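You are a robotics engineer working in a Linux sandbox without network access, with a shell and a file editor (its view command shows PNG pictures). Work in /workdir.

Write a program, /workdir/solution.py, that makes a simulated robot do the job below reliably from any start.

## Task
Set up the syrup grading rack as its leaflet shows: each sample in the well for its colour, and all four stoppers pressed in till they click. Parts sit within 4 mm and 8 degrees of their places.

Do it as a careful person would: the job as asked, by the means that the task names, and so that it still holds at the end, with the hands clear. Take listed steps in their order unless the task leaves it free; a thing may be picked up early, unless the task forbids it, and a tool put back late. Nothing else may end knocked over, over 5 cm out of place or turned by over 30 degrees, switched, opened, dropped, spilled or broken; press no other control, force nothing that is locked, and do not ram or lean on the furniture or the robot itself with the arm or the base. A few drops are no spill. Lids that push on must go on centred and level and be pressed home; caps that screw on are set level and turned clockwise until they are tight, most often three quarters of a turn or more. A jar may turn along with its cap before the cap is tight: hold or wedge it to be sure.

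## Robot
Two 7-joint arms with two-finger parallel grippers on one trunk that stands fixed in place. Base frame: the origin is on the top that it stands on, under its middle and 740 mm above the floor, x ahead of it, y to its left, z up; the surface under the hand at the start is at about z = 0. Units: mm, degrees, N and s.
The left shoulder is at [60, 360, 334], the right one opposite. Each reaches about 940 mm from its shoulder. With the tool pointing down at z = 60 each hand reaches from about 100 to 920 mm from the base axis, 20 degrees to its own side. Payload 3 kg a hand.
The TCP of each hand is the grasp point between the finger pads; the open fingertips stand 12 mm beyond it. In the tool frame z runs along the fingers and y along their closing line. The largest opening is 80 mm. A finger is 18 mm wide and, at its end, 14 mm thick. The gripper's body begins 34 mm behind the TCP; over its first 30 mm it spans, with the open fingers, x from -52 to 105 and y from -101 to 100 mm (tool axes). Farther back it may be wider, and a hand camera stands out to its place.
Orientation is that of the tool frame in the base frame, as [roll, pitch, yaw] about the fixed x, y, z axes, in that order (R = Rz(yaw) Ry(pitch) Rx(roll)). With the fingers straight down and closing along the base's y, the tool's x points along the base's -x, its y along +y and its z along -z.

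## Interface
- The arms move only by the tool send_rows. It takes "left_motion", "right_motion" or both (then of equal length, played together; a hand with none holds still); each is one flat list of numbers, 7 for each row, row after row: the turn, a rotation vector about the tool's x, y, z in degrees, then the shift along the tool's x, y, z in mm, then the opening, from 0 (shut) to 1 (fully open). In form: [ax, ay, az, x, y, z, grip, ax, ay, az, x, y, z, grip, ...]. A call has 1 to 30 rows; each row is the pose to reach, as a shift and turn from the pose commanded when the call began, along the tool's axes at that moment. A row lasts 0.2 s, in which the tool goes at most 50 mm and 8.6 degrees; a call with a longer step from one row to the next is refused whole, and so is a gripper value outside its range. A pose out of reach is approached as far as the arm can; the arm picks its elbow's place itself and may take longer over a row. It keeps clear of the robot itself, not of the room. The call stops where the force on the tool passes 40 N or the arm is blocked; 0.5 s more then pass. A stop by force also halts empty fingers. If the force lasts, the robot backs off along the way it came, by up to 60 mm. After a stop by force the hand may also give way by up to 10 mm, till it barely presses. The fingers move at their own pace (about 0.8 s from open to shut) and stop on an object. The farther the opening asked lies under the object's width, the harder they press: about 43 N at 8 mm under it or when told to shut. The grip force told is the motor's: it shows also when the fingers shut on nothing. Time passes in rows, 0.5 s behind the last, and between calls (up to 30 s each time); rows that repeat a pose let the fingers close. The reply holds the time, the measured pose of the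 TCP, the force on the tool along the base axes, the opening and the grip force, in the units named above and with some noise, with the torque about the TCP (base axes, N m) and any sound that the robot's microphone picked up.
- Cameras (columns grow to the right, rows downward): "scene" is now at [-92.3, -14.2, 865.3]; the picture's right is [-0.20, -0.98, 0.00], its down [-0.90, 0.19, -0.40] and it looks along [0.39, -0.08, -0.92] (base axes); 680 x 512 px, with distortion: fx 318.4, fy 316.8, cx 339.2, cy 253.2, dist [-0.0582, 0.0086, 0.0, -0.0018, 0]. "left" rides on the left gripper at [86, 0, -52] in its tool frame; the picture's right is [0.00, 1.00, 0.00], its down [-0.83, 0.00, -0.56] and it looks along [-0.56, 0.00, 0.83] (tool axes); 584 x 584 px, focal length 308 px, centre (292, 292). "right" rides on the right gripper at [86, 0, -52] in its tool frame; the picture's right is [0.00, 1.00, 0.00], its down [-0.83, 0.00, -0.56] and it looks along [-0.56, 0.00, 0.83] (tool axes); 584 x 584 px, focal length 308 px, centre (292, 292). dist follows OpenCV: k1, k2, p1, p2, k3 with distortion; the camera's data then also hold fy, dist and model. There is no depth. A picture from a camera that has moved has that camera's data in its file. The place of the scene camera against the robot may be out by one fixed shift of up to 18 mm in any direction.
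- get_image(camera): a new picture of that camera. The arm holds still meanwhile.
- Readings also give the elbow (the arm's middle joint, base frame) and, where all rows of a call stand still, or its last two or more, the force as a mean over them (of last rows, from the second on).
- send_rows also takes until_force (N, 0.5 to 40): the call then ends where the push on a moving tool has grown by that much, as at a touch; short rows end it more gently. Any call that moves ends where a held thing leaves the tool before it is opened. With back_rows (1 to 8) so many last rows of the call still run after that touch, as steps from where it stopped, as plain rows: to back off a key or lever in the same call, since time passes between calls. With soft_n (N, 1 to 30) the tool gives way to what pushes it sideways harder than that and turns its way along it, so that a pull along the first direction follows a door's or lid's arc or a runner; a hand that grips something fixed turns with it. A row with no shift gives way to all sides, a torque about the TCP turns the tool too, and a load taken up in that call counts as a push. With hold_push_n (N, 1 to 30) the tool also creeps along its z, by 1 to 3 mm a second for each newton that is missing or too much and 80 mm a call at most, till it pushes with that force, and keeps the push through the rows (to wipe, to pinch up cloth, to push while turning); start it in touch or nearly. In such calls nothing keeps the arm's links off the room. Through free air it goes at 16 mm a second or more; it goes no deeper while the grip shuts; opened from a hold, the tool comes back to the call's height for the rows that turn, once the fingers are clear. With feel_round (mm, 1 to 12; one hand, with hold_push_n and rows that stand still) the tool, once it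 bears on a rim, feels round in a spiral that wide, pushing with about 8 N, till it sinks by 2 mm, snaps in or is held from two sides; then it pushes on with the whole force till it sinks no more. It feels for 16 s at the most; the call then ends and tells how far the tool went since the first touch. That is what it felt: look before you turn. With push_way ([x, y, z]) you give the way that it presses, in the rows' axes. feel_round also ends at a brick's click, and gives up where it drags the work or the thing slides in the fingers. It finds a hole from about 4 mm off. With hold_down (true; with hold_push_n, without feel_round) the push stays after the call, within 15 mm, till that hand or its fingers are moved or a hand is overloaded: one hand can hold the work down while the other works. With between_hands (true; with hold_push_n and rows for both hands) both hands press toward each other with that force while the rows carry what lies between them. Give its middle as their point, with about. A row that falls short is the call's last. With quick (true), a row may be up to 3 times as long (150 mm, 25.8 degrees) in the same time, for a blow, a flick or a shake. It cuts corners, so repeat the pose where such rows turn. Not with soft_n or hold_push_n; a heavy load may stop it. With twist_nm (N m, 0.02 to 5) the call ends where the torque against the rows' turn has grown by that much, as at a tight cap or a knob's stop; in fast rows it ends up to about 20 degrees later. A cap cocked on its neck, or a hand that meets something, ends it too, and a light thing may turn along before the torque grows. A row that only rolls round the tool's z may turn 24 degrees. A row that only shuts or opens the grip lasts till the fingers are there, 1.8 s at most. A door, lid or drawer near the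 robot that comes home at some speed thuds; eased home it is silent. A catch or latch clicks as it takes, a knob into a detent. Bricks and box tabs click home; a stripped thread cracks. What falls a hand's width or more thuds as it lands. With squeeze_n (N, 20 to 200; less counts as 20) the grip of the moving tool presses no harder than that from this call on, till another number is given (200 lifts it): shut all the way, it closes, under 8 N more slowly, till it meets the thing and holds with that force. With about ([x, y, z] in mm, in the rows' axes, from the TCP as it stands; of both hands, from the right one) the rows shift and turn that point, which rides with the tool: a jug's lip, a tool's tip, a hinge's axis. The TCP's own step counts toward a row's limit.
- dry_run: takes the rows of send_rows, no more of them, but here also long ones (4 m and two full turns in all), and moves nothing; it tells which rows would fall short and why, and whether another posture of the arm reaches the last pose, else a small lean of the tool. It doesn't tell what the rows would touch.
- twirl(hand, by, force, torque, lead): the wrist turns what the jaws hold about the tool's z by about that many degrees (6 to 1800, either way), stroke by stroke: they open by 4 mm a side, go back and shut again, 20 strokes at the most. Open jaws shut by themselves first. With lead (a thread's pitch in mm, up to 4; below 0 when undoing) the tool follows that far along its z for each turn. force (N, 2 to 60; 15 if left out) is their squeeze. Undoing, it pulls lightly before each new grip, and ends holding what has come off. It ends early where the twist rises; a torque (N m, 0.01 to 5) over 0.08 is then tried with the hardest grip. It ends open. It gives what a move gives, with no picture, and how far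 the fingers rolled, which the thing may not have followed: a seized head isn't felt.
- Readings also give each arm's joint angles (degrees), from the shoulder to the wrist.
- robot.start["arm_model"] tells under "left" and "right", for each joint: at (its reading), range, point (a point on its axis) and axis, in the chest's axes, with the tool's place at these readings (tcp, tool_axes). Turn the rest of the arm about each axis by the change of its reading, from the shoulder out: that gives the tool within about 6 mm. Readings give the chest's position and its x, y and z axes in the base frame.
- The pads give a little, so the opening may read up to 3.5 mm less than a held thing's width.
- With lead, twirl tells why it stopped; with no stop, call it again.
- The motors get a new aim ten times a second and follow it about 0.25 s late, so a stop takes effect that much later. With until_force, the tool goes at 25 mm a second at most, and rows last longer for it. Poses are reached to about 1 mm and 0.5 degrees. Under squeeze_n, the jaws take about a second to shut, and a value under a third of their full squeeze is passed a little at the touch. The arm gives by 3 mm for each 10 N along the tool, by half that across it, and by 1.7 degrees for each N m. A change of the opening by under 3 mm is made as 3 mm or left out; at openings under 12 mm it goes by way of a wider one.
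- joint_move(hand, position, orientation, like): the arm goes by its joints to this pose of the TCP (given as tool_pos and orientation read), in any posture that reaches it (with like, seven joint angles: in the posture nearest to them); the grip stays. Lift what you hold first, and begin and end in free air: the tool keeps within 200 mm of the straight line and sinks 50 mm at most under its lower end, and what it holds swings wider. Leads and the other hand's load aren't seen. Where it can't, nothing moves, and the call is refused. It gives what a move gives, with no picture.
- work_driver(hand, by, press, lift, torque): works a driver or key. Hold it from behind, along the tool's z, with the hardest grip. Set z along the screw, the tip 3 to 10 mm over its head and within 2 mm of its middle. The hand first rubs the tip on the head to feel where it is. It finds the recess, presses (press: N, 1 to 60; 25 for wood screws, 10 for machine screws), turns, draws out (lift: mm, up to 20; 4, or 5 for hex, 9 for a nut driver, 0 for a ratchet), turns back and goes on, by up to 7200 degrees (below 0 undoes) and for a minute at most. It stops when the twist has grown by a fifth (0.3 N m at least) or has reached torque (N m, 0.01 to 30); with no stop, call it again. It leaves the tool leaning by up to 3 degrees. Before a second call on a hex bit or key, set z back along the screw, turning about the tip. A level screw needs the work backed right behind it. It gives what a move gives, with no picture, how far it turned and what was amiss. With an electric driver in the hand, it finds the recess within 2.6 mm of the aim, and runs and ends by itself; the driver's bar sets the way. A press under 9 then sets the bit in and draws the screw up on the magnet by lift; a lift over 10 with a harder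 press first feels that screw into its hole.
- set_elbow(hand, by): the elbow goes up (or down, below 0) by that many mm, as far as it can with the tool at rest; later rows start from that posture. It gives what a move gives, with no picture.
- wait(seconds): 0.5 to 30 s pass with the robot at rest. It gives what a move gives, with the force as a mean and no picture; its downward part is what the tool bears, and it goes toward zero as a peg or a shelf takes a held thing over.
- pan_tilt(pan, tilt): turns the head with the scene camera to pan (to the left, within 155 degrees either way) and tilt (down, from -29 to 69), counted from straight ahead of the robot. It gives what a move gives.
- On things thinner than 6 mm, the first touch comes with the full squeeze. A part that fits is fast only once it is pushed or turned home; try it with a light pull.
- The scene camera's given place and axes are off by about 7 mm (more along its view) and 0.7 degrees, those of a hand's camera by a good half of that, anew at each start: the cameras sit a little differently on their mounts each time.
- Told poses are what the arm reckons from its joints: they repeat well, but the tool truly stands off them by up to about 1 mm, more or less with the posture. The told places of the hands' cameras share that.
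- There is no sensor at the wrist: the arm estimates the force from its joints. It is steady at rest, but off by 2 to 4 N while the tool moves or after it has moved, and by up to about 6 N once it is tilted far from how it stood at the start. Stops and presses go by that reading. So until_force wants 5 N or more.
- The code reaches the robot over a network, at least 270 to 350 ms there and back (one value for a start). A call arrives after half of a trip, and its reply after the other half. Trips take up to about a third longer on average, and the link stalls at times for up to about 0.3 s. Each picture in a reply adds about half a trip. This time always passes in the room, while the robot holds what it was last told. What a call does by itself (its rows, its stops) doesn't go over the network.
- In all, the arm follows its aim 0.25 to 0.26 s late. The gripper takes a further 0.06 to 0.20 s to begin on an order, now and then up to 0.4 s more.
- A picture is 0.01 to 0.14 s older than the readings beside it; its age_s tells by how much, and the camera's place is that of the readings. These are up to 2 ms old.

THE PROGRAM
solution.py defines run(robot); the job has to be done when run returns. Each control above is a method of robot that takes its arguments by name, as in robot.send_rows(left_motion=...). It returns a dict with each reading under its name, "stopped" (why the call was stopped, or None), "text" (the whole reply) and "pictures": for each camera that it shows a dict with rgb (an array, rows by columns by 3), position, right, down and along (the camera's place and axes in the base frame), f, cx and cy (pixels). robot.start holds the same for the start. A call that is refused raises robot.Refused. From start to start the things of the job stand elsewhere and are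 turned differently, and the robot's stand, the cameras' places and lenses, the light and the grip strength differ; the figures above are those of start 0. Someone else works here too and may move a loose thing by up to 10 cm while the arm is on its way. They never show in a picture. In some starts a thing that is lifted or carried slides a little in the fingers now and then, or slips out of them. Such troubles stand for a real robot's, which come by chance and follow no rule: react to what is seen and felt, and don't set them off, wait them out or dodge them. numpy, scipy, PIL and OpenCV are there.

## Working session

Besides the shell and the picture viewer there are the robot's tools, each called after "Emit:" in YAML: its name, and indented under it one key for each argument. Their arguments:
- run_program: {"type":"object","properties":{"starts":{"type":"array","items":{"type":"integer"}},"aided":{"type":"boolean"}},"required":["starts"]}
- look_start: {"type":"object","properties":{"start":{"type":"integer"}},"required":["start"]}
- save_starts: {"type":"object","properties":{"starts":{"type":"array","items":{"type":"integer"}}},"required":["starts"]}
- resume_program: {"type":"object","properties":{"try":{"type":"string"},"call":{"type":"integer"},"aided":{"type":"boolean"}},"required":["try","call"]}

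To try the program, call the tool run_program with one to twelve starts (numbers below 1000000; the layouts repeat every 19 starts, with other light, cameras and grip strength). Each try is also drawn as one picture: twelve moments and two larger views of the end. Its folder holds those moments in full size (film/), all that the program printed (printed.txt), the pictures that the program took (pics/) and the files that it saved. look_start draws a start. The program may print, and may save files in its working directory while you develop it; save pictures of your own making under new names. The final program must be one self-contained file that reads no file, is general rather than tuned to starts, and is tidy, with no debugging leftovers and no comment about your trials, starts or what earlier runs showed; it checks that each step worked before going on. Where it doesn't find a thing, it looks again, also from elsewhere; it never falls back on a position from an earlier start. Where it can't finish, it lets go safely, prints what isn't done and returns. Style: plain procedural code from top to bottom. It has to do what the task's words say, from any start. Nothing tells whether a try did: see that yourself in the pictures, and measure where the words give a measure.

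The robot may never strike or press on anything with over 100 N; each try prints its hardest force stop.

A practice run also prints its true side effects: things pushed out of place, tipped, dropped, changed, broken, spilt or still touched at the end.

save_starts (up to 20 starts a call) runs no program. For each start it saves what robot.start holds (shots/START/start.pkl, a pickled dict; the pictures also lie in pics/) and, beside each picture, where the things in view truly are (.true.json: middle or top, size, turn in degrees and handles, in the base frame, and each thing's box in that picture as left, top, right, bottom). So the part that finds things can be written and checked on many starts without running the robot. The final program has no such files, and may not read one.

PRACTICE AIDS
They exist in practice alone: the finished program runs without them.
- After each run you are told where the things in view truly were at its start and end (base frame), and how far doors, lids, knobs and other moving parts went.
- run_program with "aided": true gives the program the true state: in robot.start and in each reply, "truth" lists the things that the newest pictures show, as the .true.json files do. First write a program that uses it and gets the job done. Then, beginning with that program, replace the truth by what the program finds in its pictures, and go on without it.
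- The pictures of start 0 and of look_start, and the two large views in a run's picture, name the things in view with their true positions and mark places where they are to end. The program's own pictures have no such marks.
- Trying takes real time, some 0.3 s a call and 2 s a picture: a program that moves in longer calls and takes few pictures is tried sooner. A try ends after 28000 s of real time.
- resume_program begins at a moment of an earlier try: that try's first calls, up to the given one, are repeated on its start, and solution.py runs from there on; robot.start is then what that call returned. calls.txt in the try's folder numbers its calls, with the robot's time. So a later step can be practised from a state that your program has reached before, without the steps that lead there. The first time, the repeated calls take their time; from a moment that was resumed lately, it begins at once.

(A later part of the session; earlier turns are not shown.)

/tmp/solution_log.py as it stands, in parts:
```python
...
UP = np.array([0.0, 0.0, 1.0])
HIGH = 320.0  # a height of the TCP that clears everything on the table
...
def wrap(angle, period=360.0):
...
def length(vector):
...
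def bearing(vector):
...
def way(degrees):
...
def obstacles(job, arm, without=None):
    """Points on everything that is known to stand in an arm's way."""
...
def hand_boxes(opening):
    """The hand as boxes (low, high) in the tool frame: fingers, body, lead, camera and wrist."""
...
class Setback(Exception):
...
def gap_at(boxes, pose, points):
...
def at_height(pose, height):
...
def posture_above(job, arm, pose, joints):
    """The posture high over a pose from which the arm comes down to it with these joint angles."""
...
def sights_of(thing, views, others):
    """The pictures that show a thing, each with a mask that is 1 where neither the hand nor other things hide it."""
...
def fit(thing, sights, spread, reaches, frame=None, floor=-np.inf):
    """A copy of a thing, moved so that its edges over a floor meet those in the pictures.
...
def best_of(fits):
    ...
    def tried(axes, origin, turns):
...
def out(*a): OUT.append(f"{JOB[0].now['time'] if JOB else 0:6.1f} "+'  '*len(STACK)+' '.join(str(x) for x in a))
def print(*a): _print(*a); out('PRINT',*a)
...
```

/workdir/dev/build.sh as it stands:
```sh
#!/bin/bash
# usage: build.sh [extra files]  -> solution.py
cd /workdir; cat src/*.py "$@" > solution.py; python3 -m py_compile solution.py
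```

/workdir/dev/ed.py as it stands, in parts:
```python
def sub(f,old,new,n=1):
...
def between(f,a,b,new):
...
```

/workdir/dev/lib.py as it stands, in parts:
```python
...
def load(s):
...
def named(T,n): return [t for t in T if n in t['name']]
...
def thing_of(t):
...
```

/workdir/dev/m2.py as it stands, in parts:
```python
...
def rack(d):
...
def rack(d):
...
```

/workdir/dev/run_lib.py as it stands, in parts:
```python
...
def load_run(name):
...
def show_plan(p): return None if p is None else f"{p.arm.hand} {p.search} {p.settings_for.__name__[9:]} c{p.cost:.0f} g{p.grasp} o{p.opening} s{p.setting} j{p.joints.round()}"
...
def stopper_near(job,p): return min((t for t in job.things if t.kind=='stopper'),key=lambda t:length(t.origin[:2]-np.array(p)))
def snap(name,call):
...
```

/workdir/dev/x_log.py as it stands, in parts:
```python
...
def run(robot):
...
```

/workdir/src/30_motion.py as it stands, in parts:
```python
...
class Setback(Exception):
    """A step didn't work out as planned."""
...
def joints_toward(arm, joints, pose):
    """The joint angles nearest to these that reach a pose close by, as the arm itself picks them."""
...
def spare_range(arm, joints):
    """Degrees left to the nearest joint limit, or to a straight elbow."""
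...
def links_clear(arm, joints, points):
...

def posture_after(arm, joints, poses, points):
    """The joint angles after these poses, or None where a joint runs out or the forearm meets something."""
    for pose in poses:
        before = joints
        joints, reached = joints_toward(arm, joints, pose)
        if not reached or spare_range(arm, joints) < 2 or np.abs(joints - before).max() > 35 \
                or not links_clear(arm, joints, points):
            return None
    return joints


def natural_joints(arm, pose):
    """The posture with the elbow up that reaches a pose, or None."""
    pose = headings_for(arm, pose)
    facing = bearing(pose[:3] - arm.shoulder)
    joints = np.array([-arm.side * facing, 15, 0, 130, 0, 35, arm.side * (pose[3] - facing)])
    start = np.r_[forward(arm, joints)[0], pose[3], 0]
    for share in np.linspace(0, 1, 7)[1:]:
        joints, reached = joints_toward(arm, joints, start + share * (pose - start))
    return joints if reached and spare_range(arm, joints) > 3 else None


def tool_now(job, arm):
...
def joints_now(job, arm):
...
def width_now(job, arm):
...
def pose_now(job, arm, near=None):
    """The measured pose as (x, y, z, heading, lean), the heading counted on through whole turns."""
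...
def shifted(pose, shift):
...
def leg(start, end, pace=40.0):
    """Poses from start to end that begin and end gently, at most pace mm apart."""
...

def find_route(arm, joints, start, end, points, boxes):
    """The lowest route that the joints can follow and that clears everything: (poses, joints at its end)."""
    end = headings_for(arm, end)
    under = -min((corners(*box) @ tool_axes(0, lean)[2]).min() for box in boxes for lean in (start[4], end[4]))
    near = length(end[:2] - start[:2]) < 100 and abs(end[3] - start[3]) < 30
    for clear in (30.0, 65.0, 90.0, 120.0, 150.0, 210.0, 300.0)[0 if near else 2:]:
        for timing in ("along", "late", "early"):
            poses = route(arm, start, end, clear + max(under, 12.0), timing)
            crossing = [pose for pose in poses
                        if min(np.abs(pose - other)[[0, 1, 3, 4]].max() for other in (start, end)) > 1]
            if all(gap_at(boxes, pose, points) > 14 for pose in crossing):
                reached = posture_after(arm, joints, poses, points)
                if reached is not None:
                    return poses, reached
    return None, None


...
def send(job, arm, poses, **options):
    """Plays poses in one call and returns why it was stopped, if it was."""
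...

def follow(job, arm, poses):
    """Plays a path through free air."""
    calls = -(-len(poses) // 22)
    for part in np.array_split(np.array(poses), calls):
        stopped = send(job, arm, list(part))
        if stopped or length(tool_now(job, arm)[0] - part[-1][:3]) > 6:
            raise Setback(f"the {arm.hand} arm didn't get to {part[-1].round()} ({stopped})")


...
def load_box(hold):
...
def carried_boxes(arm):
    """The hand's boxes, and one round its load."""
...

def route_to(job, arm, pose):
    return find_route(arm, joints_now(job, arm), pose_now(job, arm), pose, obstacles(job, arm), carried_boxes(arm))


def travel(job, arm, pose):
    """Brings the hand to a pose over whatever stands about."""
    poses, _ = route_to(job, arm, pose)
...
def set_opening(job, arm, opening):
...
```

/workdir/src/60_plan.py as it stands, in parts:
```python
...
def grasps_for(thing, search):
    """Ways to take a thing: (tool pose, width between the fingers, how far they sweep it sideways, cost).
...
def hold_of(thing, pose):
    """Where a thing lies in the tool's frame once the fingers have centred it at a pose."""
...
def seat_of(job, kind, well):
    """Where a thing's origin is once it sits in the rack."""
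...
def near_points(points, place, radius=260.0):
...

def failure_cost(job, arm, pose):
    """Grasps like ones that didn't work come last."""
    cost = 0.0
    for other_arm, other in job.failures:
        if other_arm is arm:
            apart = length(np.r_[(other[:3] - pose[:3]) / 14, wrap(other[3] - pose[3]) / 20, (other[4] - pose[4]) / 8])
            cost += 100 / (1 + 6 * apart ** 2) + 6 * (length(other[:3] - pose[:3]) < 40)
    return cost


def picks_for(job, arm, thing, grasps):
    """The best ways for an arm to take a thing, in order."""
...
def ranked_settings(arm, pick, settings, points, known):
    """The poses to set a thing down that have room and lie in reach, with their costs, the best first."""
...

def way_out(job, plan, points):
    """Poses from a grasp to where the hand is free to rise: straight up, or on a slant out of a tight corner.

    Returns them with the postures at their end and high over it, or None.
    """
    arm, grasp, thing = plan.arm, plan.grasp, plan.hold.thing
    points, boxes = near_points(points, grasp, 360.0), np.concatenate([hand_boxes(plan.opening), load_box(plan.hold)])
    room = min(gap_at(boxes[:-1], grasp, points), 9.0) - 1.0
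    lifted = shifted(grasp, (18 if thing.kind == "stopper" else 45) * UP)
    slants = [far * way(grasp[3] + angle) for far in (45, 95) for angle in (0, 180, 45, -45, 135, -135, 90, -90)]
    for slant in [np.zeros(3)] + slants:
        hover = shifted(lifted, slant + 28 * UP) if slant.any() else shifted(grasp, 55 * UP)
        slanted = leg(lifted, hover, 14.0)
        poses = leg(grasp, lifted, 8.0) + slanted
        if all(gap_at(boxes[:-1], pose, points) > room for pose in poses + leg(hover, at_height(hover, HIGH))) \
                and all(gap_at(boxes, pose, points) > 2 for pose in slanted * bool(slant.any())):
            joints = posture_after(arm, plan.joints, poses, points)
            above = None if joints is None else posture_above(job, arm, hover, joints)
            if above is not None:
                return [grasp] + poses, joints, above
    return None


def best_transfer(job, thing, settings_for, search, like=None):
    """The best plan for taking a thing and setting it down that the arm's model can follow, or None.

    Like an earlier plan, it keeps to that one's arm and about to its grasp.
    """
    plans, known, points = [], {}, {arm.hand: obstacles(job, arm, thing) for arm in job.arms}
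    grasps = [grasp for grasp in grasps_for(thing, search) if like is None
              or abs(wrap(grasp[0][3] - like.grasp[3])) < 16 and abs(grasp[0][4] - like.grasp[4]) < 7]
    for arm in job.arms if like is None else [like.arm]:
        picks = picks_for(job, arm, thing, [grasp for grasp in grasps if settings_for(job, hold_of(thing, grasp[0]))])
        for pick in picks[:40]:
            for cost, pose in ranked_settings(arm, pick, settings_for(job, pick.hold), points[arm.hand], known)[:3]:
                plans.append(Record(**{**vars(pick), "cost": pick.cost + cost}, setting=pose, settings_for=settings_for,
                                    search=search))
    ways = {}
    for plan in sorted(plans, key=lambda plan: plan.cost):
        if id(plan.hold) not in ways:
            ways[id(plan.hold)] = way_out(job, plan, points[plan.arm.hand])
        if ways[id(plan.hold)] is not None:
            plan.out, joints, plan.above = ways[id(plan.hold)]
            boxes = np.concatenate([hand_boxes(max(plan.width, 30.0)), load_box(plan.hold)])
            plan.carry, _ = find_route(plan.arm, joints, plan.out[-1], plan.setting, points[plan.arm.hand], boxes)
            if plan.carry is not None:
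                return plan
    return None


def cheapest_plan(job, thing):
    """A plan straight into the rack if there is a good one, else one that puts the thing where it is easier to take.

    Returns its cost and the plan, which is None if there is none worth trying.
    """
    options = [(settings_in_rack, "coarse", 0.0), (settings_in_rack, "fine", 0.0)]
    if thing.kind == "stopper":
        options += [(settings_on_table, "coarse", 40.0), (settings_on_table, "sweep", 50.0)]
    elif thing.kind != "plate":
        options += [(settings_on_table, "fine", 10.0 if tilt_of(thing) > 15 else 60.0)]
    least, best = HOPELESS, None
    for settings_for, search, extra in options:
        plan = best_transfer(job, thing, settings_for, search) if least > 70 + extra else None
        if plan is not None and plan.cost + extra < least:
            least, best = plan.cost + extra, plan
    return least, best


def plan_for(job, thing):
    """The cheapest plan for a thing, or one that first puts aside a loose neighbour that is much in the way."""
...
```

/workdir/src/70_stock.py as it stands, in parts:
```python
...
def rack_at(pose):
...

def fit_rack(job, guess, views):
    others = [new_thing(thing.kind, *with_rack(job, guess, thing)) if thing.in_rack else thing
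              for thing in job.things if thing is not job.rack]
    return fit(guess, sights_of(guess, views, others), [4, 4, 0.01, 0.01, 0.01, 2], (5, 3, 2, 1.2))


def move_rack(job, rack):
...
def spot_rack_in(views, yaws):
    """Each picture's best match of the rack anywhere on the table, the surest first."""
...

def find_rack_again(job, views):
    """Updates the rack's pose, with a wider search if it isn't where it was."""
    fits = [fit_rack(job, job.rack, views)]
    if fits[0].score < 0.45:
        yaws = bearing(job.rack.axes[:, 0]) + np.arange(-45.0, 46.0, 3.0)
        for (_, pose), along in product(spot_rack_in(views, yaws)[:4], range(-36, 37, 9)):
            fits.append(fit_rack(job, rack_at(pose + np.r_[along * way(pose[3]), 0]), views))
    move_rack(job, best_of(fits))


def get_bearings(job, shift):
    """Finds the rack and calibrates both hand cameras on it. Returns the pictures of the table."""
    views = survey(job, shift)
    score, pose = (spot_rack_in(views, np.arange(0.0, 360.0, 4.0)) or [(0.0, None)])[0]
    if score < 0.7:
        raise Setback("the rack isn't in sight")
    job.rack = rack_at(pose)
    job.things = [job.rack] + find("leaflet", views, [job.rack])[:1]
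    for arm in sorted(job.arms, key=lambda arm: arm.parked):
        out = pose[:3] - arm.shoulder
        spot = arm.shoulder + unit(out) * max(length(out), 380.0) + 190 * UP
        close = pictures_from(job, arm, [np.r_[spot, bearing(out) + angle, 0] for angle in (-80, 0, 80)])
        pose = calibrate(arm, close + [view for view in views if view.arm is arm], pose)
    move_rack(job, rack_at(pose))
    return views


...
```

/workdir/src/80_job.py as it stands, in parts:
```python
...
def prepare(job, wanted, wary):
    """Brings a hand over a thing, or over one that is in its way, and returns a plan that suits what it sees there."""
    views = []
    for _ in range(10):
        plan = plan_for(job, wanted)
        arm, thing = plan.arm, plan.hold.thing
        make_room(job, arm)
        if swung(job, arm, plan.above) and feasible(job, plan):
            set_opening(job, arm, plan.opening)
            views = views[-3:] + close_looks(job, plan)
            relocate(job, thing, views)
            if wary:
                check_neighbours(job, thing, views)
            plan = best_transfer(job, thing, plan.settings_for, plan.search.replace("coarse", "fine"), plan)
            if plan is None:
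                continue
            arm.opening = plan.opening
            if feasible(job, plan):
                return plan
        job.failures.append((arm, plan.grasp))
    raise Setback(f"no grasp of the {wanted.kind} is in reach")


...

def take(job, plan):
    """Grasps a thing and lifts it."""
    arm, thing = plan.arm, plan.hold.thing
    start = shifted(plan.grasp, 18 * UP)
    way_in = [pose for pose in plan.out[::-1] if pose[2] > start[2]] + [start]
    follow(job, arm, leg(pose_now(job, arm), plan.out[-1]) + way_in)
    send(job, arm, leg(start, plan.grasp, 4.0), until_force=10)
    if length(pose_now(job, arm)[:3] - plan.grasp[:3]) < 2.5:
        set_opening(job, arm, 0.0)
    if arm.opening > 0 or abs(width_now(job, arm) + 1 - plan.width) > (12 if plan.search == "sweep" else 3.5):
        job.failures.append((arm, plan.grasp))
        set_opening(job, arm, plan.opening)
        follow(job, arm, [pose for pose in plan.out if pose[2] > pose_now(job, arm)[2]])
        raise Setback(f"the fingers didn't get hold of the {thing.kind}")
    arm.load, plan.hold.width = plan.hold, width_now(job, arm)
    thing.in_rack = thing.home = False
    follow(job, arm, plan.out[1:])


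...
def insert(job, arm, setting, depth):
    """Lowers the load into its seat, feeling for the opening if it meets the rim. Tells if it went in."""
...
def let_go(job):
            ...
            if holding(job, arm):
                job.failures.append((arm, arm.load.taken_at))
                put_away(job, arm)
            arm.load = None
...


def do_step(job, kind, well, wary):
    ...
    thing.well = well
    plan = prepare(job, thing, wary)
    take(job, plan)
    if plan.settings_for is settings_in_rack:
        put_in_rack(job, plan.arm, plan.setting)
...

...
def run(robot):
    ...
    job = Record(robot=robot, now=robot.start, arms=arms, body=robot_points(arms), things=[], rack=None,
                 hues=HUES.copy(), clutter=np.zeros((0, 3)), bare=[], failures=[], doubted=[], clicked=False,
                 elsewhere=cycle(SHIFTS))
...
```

View /tmp/a.png

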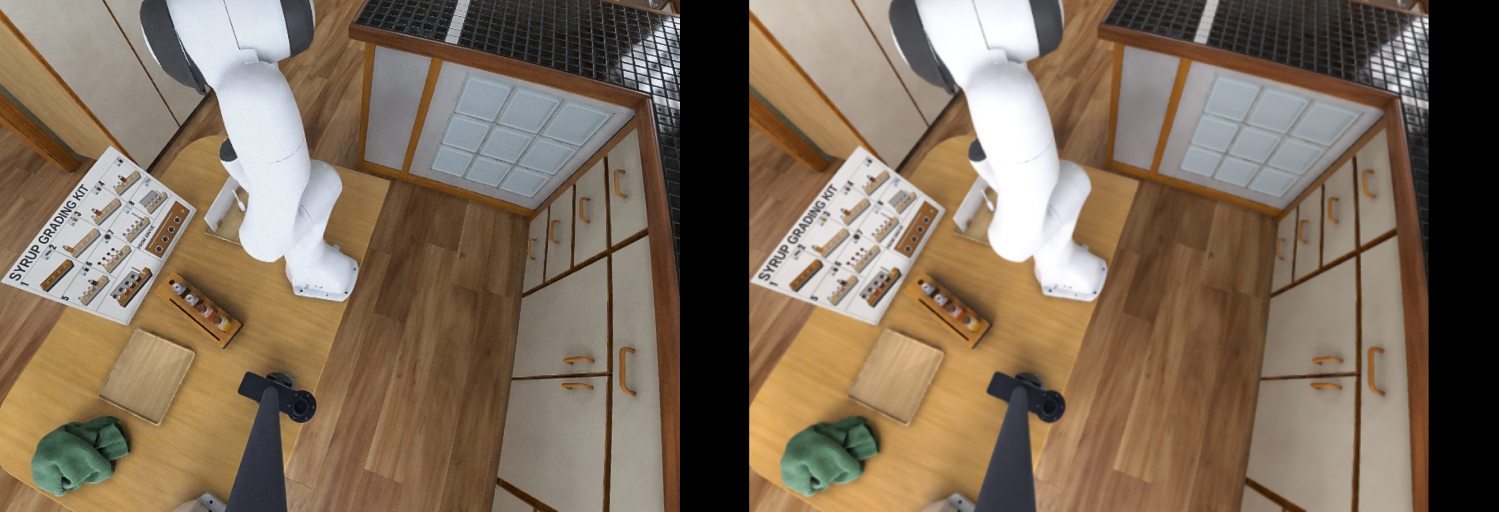

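```bash
cd /workdir && python3 - <<'E'
import sys; sys.path.insert(0,'dev')
from ed import *
between('30_motion.py','def posture_after(','def natural_joints(','''def posture_after(arm, joints, poses, points, spare=2.0):
    """The joint angles after these poses, or None where a joint runs out or the forearm meets something."""
    for pose in poses:
        before = joints
        joints, reached = joints_toward(arm, joints, pose)
        if not reached or spare_range(arm, joints) < spare or np.abs(joints - before).max() > 35 \\
                or not links_clear(arm, joints, points):
            return None
    return joints


def least_spare(arm, joints, poses):
    """The spare range at the tightest of these poses."""
    return min(spare_range(arm, joints := joints_toward(arm, joints, pose)[0]) for pose in poses)


''')
sub('30_motion.py','def find_route(arm, joints, start, end, points, boxes):','def find_route(arm, joints, start, end, points, boxes, spare=2.0):')
sub('30_motion.py','reached = posture_after(arm, joints, poses, points)','reached = posture_after(arm, joints, poses, points, spare)')
sub('30_motion.py','''def route_to(job, arm, pose):
    return find_route(arm, joints_now(job, arm), pose_now(job, arm), pose, obstacles(job, arm), carried_boxes(arm))
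''','''def route_to(job, arm, pose):
    """A route from where the hand is, if need be one that leaves the joints little to spare."""
    where = (arm, joints_now(job, arm), pose_now(job, arm), pose, obstacles(job, arm), carried_boxes(arm))
    poses, joints = find_route(*where, 5.0)
    return find_route(*where, 0.5) if poses is None else (poses, joints)
''')
between('60_plan.py','    ways = {}\n','def cheapest_plan(','''    ways, best = {}, None
    for plan in sorted(plans, key=lambda plan: plan.cost):
        if best is not None and best.cost < plan.cost + 3:
            break
        if id(plan.hold) not in ways:
            ways[id(plan.hold)] = way_out(job, plan, points[plan.arm.hand])
        if ways[id(plan.hold)] is not None:
            plan.out, joints, plan.above = ways[id(plan.hold)]
            boxes = np.concatenate([hand_boxes(max(plan.width, 30.0)), load_box(plan.hold)])
            plan.carry, _ = find_route(plan.arm, joints, plan.out[-1], plan.setting, points[plan.arm.hand], boxes)
            if plan.carry is not None:
                plan.cost += 8 * max(0.0, 8 - least_spare(plan.arm, plan.joints, plan.out + plan.carry))
                best = plan if best is None or plan.cost < best.cost else best
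    return best


''')
between('80_job.py','def take(','    arm.load, plan.hold.width','''def take(job, plan):
    """Grasps a thing and lifts it. If that fails, the hand leaves by the way it came."""
    arm, thing = plan.arm, plan.hold.thing
    start = shifted(plan.grasp, 18 * UP)
    way_in = [pose for pose in plan.out[::-1] if pose[2] > start[2]] + [start]
    send(job, arm, leg(pose_now(job, arm), plan.out[-1]) + way_in)
    if is_at(job, arm, start, 6):
        send(job, arm, leg(start, plan.grasp, 4.0), until_force=10)
    if is_at(job, arm, plan.grasp, 2.5):
        set_opening(job, arm, 0.0)
    if arm.opening > 0 or abs(width_now(job, arm) + 1 - plan.width) > (12 if plan.search == "sweep" else 3.5):
        set_opening(job, arm, plan.opening)
        follow(job, arm, [pose for pose in plan.out[:-1] if pose[2] > pose_now(job, arm)[2]] + plan.out[-1:])
        raise Setback(f"the fingers didn't get hold of the {thing.kind}")
''')
sub('30_motion.py','''def follow(job, arm, poses):''','''def is_at(job, arm, pose, within):
    return length(tool_now(job, arm)[0] - pose[:3]) < within


def follow(job, arm, poses):''')
sub('30_motion.py','if stopped or length(tool_now(job, arm)[0] - part[-1][:3]) > 6:','if stopped or not is_at(job, arm, part[-1], 6):')
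sub('80_job.py','''                job.failures.append((arm, arm.load.taken_at))
''','')
sub('80_job.py','''    plan = prepare(job, thing, wary)
''','''    plan = prepare(job, thing, wary)
    job.tried.append((plan.arm, plan.grasp))
''')
for f in ('60_plan.py','80_job.py'):
    sub(f,'job.failures','job.tried',0)
sub('80_job.py','failures=[]','tried=[]')
sub('60_plan.py','failure_cost','repeat_cost',0)
sub('60_plan.py','"""Grasps like ones that didn\'t work come last."""','"""Grasps like ones that were tried before come last."""')
E
sed -i 's/failures=\[\]/tried=[]/' dev/lib.py dev/run_lib.py
sed -i 's/^\(    job=pickle.loads(pickle.load(open(f.\/workdir\/runs\/{name}\/snap.pkl.,.rb.))\[call\])\); return job/\1; job.tried=getattr(job,"tried",getattr(job,"failures",[])); return job/' dev/run_lib.py
dev/build.sh; python3 dev/lint.py
cat > /tmp/p45.py <<'E'
import sys; sys.path.insert(0,'/workdir/dev')
from run_lib import *
for call,w in ((174,(298.8,-466.5)),(245,(244.3,-513.2))):
    job=snap('026_start45',call); th=stopper_near(job,w); th.well={174:1,245:2}[call]; t0=time.time()
    p=plan_for(job,th); print(show_plan(p),least_spare(p.arm,p.joints,p.out+p.carry),time.time()-t0); p=best_transfer(job,th,p.settings_for,'fine',p); print(show_plan(p),least_spare(p.arm,p.joints,p.out+p.carry),time.time()-t0)
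E
OMP_NUM_THREADS=1 python3 /tmp/p45.py
cat > /tmp/r87.py <<'E'
import sys,re; sys.path.insert(0,'/workdir/dev')
from run_lib import *
for name in ('026_start87','026_start93','026_start94','026_start107','025_start77','025_start82','025_start85','025_start86','025_start91'):
    _,L=load_run(name); S=pickle.load(open(f'/workdir/runs/{name}/snap.pkl','rb')); job=snap(name,max(S))
    for t in job.things:
        if t.kind=='plate': t.origin,t.axes,t.in_rack=seat_of(job,'plate',0),job.rack.axes,True
    V=[e['view'] for e in L if e['tag']=='survey'][-8:]
    tr=thing_of(named([t for e in L[-8:] for t in e['truth']],'grading rack')[0])
    others=[t for t in job.things if t is not job.rack]
    S=sights_of(tr,V,others); o=''
    for sp,re_ in (([.01]*6,()),([1,1,.01,.01,.01,.5],(2,1.2)),([4,4,.01,.01,.01,2],(5,3,2,1.2))):
        f=fit(tr,S,sp,re_); o+=f' | {(f.origin-tr.origin)@tr.axes[:,:2]} s{f.score:.2f}'
    print(name,o)
E
OMP_NUM_THREADS=1 python3 /tmp/r87.py
```

```text
unused top ['run']
attrs never read set()
1932 lines; long: []
left fine in_rack c72 g[ 296.1 -463.4   33.8 -230.    27. ] o41.0 s[ 254.  -120.4  108.  -225.1   27. ] j[  79.   76.   -9.   48.   -8.   33. -145.] 11.610153550119584 104.2310152053833
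left fine in_rack c72 g[ 296.1 -463.4   33.8 -230.    27. ] o41.0 s[ 254.  -120.4  108.  -225.1   27. ] j[  79.   76.   -9.   48.   -8.   33. -145.] 11.610153550119584 105.60400295257568
right coarse in_rack c52 g[ 244.3 -517.1   31.2  -90.    33. ] o41.0 s[ 315.3 -138.5  105.2  -15.3   33. ] j[-55.  12.   6. 163.  35.  37.   7.] 7.397071860304777 13.986304998397827
right fine in_rack c50 g[ 244.3 -518.1   31.2  -90.    33. ] o41.0 s[ 316.4 -138.8  105.2  -15.3   33. ] j[-55.  12.   6. 163.  35.  37.   7.] 7.552095861956076 16.832902908325195
026_start87  | [0. 0.] s0.48 | [-0.2 -1.1] s0.51 | [-0.2 -2.9] s0.55
026_start93  | [0. 0.] s0.52 | [ 0.2 -0.8] s0.69 | [ 0.2 -0.9] s0.67
026_start94  | [0. 0.] s0.51 | [ 0.6 -0.6] s0.59 | [ 0.6 -1.4] s0.57
026_start107  | [0. 0.] s0.46 | [-0.  -0.4] s0.54 | [-0.  -0.4] s0.54
025_start77  | [0. 0.] s0.50 | [-0.2 -0.8] s0.58 | [-0.2 -0.8] s0.58
025_start82  | [0. 0.] s0.49 | [-0.2 -0.5] s0.61 | [-0.2 -0.5] s0.61
025_start85  | [0. 0.] s0.52 | [ 0.1 -1. ] s0.63 | [ 0.1 -1.1] s0.61
025_start86  | [0. 0.] s0.59 | [-0.  -0.7] s0.54 | [-0.  -1.5] s0.54
025_start91  | [0. 0.] s0.62 | [-0.2 -0.7] s0.63 | [-0.2 -1.1] s0.61
```

```bash
cd /workdir && python3 - <<'E'
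import sys; sys.path.insert(0,'dev')
from ed import *
between('60_plan.py','def way_out(','def cheapest_plan(','''def way_out(job, plan, points):
    """The way from a grasp to where the hand is free to rise: straight up, or on a slant out of a tight corner.

    It has poses, the postures at their end and high over it, and a cost if a joint comes near its end on the way.
    """
    arm, grasp, thing = plan.arm, plan.grasp, plan.hold.thing
    points, boxes = near_points(points, grasp, 360.0), np.concatenate([hand_boxes(plan.opening), load_box(plan.hold)])
    room = min(gap_at(boxes[:-1], grasp, points), 9.0) - 1.0
    lifted = shifted(grasp, (18 if thing.kind == "stopper" else 45) * UP)
    slants = [far * way(grasp[3] + angle) for far in (45, 95) for angle in (0, 180, 45, -45, 135, -135, 90, -90)]
    for slant in [np.zeros(3)] + slants:
        hover = shifted(lifted, slant + 28 * UP) if slant.any() else shifted(grasp, 55 * UP)
        slanted, upward = leg(lifted, hover, 14.0), leg(hover, at_height(hover, HIGH))
        poses = leg(grasp, lifted, 8.0) + slanted
        if all(gap_at(boxes[:-1], pose, points) > room for pose in poses + upward) \\
                and all(gap_at(boxes, pose, points) > 2 for pose in slanted * bool(slant.any())):
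            joints = posture_after(arm, plan.joints, poses, points)
            above = None if joints is None else posture_above(job, arm, hover, joints)
            if above is not None:
                return Record(poses=[grasp] + poses, joints=joints, above=above,
                              cost=8 * max(0.0, 8 - least_spare(arm, plan.joints, poses + upward[:4])))
    return None


def best_transfer(job, thing, settings_for, search, like=None):
    """The best plan for taking a thing and setting it down that the arm's model can follow, or None.

    Like an earlier plan, it keeps to that one's arm and about to its grasp.
    """
    plans, known, ways, points = [], {}, {}, {arm.hand: obstacles(job, arm, thing) for arm in job.arms}
    grasps = [grasp for grasp in grasps_for(thing, search) if like is None
              or abs(wrap(grasp[0][3] - like.grasp[3])) < 16 and abs(grasp[0][4] - like.grasp[4]) < 7]
    for arm in job.arms if like is None else [like.arm]:
        picks = picks_for(job, arm, thing, [grasp for grasp in grasps if settings_for(job, hold_of(thing, grasp[0]))])
        for pick in picks[:40]:
            for cost, pose in ranked_settings(arm, pick, settings_for(job, pick.hold), points[arm.hand], known)[:3]:
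                plans.append(Record(**{**vars(pick), "cost": pick.cost + cost}, setting=pose, settings_for=settings_for,
                                    search=search, out=None))
    while plans:
        plans.sort(key=lambda plan: -plan.cost)
        plan = plans.pop()
        if id(plan.hold) not in ways:
            ways[id(plan.hold)] = way_out(job, plan, points[plan.arm.hand])
        out = ways[id(plan.hold)]
        if out is not None and plan.out is None:
            plan.out, plan.above, plan.cost = out.poses, out.above, plan.cost + out.cost
            plans.append(plan)
        elif out is not None:
            boxes = np.concatenate([hand_boxes(max(plan.width, 30.0)), load_box(plan.hold)])
            plan.carry, _ = find_route(plan.arm, out.joints, plan.out[-1], plan.setting, points[plan.arm.hand], boxes)
            if plan.carry is not None:
                return plan
    return None


''')
sub('70_stock.py','def fit_rack(job, guess, views):','def fit_rack(job, guess, views, reaches=(5, 3, 2, 1.2)):')
sub('70_stock.py','[4, 4, 0.01, 0.01, 0.01, 2], (5, 3, 2, 1.2))','[4, 4, 0.01, 0.01, 0.01, 2], reaches)')
between('70_stock.py','def find_rack_again(','def get_bearings(','''def find_rack_again(job, views):
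    """Updates the rack's pose if it has clearly moved, with a wider search if it isn't near where it was."""
    unmoved, fits = fit_rack(job, job.rack, views, ()), [fit_rack(job, job.rack, views)]
    if max(unmoved.score, fits[0].score) < 0.42:
        yaws = bearing(job.rack.axes[:, 0]) + np.arange(-45.0, 46.0, 3.0)
        for (_, pose), along in product(spot_rack_in(views, yaws)[:4], range(-36, 37, 9)):
            fits.append(fit_rack(job, rack_at(pose + np.r_[along * way(pose[3]), 0]), views))
    if best_of(fits).score > unmoved.score + 0.12:
        move_rack(job, best_of(fits))


''')
E
dev/build.sh; python3 dev/lint.py; OMP_NUM_THREADS=1 python3 /tmp/p45.py
cat > dev/t_plans.py <<'E'
import sys,re; sys.path.insert(0,'/workdir/dev')
from run_lib import *
# replans every first step of the given runs and shows those that differ much or take long
for name in sys.argv[1:]:
    S=pickle.load(open(f'/workdir/runs/{name}/snap.pkl','rb')); lines=open(f'/workdir/runs/{name}/out.txt').read().split('\n'); seen=set(); tot=0
    for a,b in zip(lines,lines[1:]):
        m=re.search(r"STEP \('(\w+)', (\d)\) call (\d+)",a); n=re.search(r'plan_for \w+ \[([^\]]*)\].* (left|right) (\w+) (\w+) c(\d+) g\[([^\]]*)\]',b)
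        if not(m and n) or (m[1],m[2]) in seen: continue
        seen.add((m[1],m[2])); job=snap(name,int(m[3])); o=np.array(n[1].split(),float)
        th=min((t for t in job.things if t.kind==m[1]),key=lambda t:length(t.origin-o)); th.well=int(m[2]); t0=time.time()
        try: p=plan_for(job,th)
        except Setback as e: print(name,m[1],m[2],'NONE',e); continue
        dt=time.time()-t0; tot+=dt; sp=least_spare(p.arm,p.joints,p.out+p.carry)
        if dt>12 or abs(p.cost-int(n[5]))>3 or sp<6: print(name[4:],m[1][:4],o.round(),f'was {n[2]} {n[4]} c{n[5]} {np.array(n[6].split(),float)[3:]} now {p.arm.hand} {p.settings_for.__name__[9:]} c{p.cost:.0f} {p.grasp[3:]} spare {sp:.1f} {dt:.0f}s',flush=True)
    print(name,'total %.0f s'%tot,flush=True)
E
export OMP_NUM_THREADS=1; (python3 dev/t_plans.py 026_start45 026_start87 026_start93 026_start94 026_start107 022_start38 022_start51 > /tmp/o1.txt 2>&1 &) ; python3 dev/t_plans.py 025_start77 025_start82 025_start85 025_start86 025_start91 022_start52 022_start54 022_start22 > /tmp/o2.txt 2>&1; sleep 20; cat /tmp/o1.txt /tmp/o2.txt
```

```text
unused top ['run']
attrs never read set()
1935 lines; long: []
left fine in_rack c72 g[ 296.1 -463.4   33.8 -230.    27. ] o41.0 s[ 254.  -120.4  108.  -225.1   27. ] j[  79.   76.   -9.   48.   -8.   33. -145.] 11.610153550119584 75.52396273612976
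left fine in_rack c72 g[ 296.1 -463.4   33.8 -230.    27. ] o41.0 s[ 254.  -120.4  108.  -225.1   27. ] j[  79.   76.   -9.   48.   -8.   33. -145.] 11.610153550119584 76.5887701511383
right coarse in_rack c52 g[ 245.3 -516.9   31.2  -75.    33. ] o41.0 s[ 315.3 -138.5  105.2  -15.3   33. ] j[-51.  12.   4. 161.  23.  38.   6.] 9.834423367290327 7.948775291442871
right fine in_rack c47 g[ 244.7 -518.1   31.2  -85.    33. ] o41.0 s[ 316.4 -138.8  105.2  -15.3   33. ] j[-54.  12.   5. 162.  31.  37.   7.] 8.449099415648362 9.21495509147644
start45 samp [185. 112.   1.] was right in_rack c23 [183.9 -12. ] now right in_rack c23 [183.9 -12. ] spare 5.6 2s
start45 stop [ 299. -466.   21.] was right in_rack c56 [ 30. -28.] now left in_rack c72 [-230.   27.] spare 11.6 74s
start45 stop [ 244. -513.   22.] was right in_rack c36 [75. 12.] now right in_rack c52 [-75.  33.] spare 9.8 7s
start45 stop [ 163. -479.   16.] was right in_rack c55 [-60.  44.] now right in_rack c62 [-60.  51.] spare 9.6 7s
026_start45 total 112 s
026_start87 total 29 s
start93 samp [336. 457.   5.] was left in_rack c34 [-128.9   22. ] now right in_rack c42 [ 51.1 -28. ] spare 15.5 3s
026_start93 total 26 s
026_start94 total 33 s
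025_start77 total 37 s
025_start82 total 34 s
025_start85 total 35 s
start86 stop [ 270. -124.   22.] was right in_rack c28 [135.   0.] now left in_rack c29 [-225.    0.] spare 5.3 5s
025_start86 total 34 s
start91 samp [ 93. 190.  -0.] was left in_rack c56 [-36.9  44. ] now left in_rack c62 [-36.9  51. ] spare 8.5 2s
025_start91 total 26 s
Traceback (most recent call last):
  File "/workdir/dev/t_plans.py", line 11, in <module>
    try: p=plan_for(job,th)
           ~~~~~~~~^^^^^^^^
  File "/workdir/src/60_plan.py", line 248, in plan_for
    cost, plan = cheapest_plan(job, thing)
                 ~~~~~~~~~~~~~^^^^^^^^^^^^
  File "/workdir/src/60_plan.py", line 240, in cheapest_plan
    plan = best_transfer(job, thing, settings_for, search) if least > 70 + extra else None
           ~~~~~~~~~~~~~^^^^^^^^^^^^^^^^^^^^^^^^^^^^^^^^^^
  File "/workdir/src/60_plan.py", line 206, in best_transfer
    picks = picks_for(job, arm, thing, [grasp for grasp in grasps if settings_for(job, hold_of(thing, grasp[0]))])
                                                                     ~~~~~~~~~~~~^^^^^^^^^^^^^^^^^^^^^^^^^^^^^^^
  File "/workdir/src/60_plan.py", line 104, in settings_on_table
    for spot, open_to in job.bare:
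        ^^^^^^^^^^^^^
ValueError: too many values to unpack (expected 2)
```

```bash
cd /workdir && cat > dev/odd.sh <<'E'
#!/bin/bash
# usage: odd.sh run...   shows the lines of traces that are out of the ordinary
for s in "$@"; do echo "== $s"; grep -E "SETBACK|DRY|TAKESTOP|SEND|check_seat False|relocate|look_at_load|take_stock False|press_stopper" /workdir/runs/$s/out.txt | python3 -c "
import sys,re
n=0
for l in sys.stdin:
    m=re.search(r'err\[([^\]]*)\]',l)
    if m and 'False' not in l and max(abs(float(x)) for x in m[1].split()[:2])<2 and abs(float(m[1].split()[2]))<3: continue
    n+=1
    if n<9: print(re.sub(' +',' ',l.strip())[:150])
"; done
E
chmod +x dev/odd.sh; dev/build.sh dev/x_log.py
```

```text
(no output)
```

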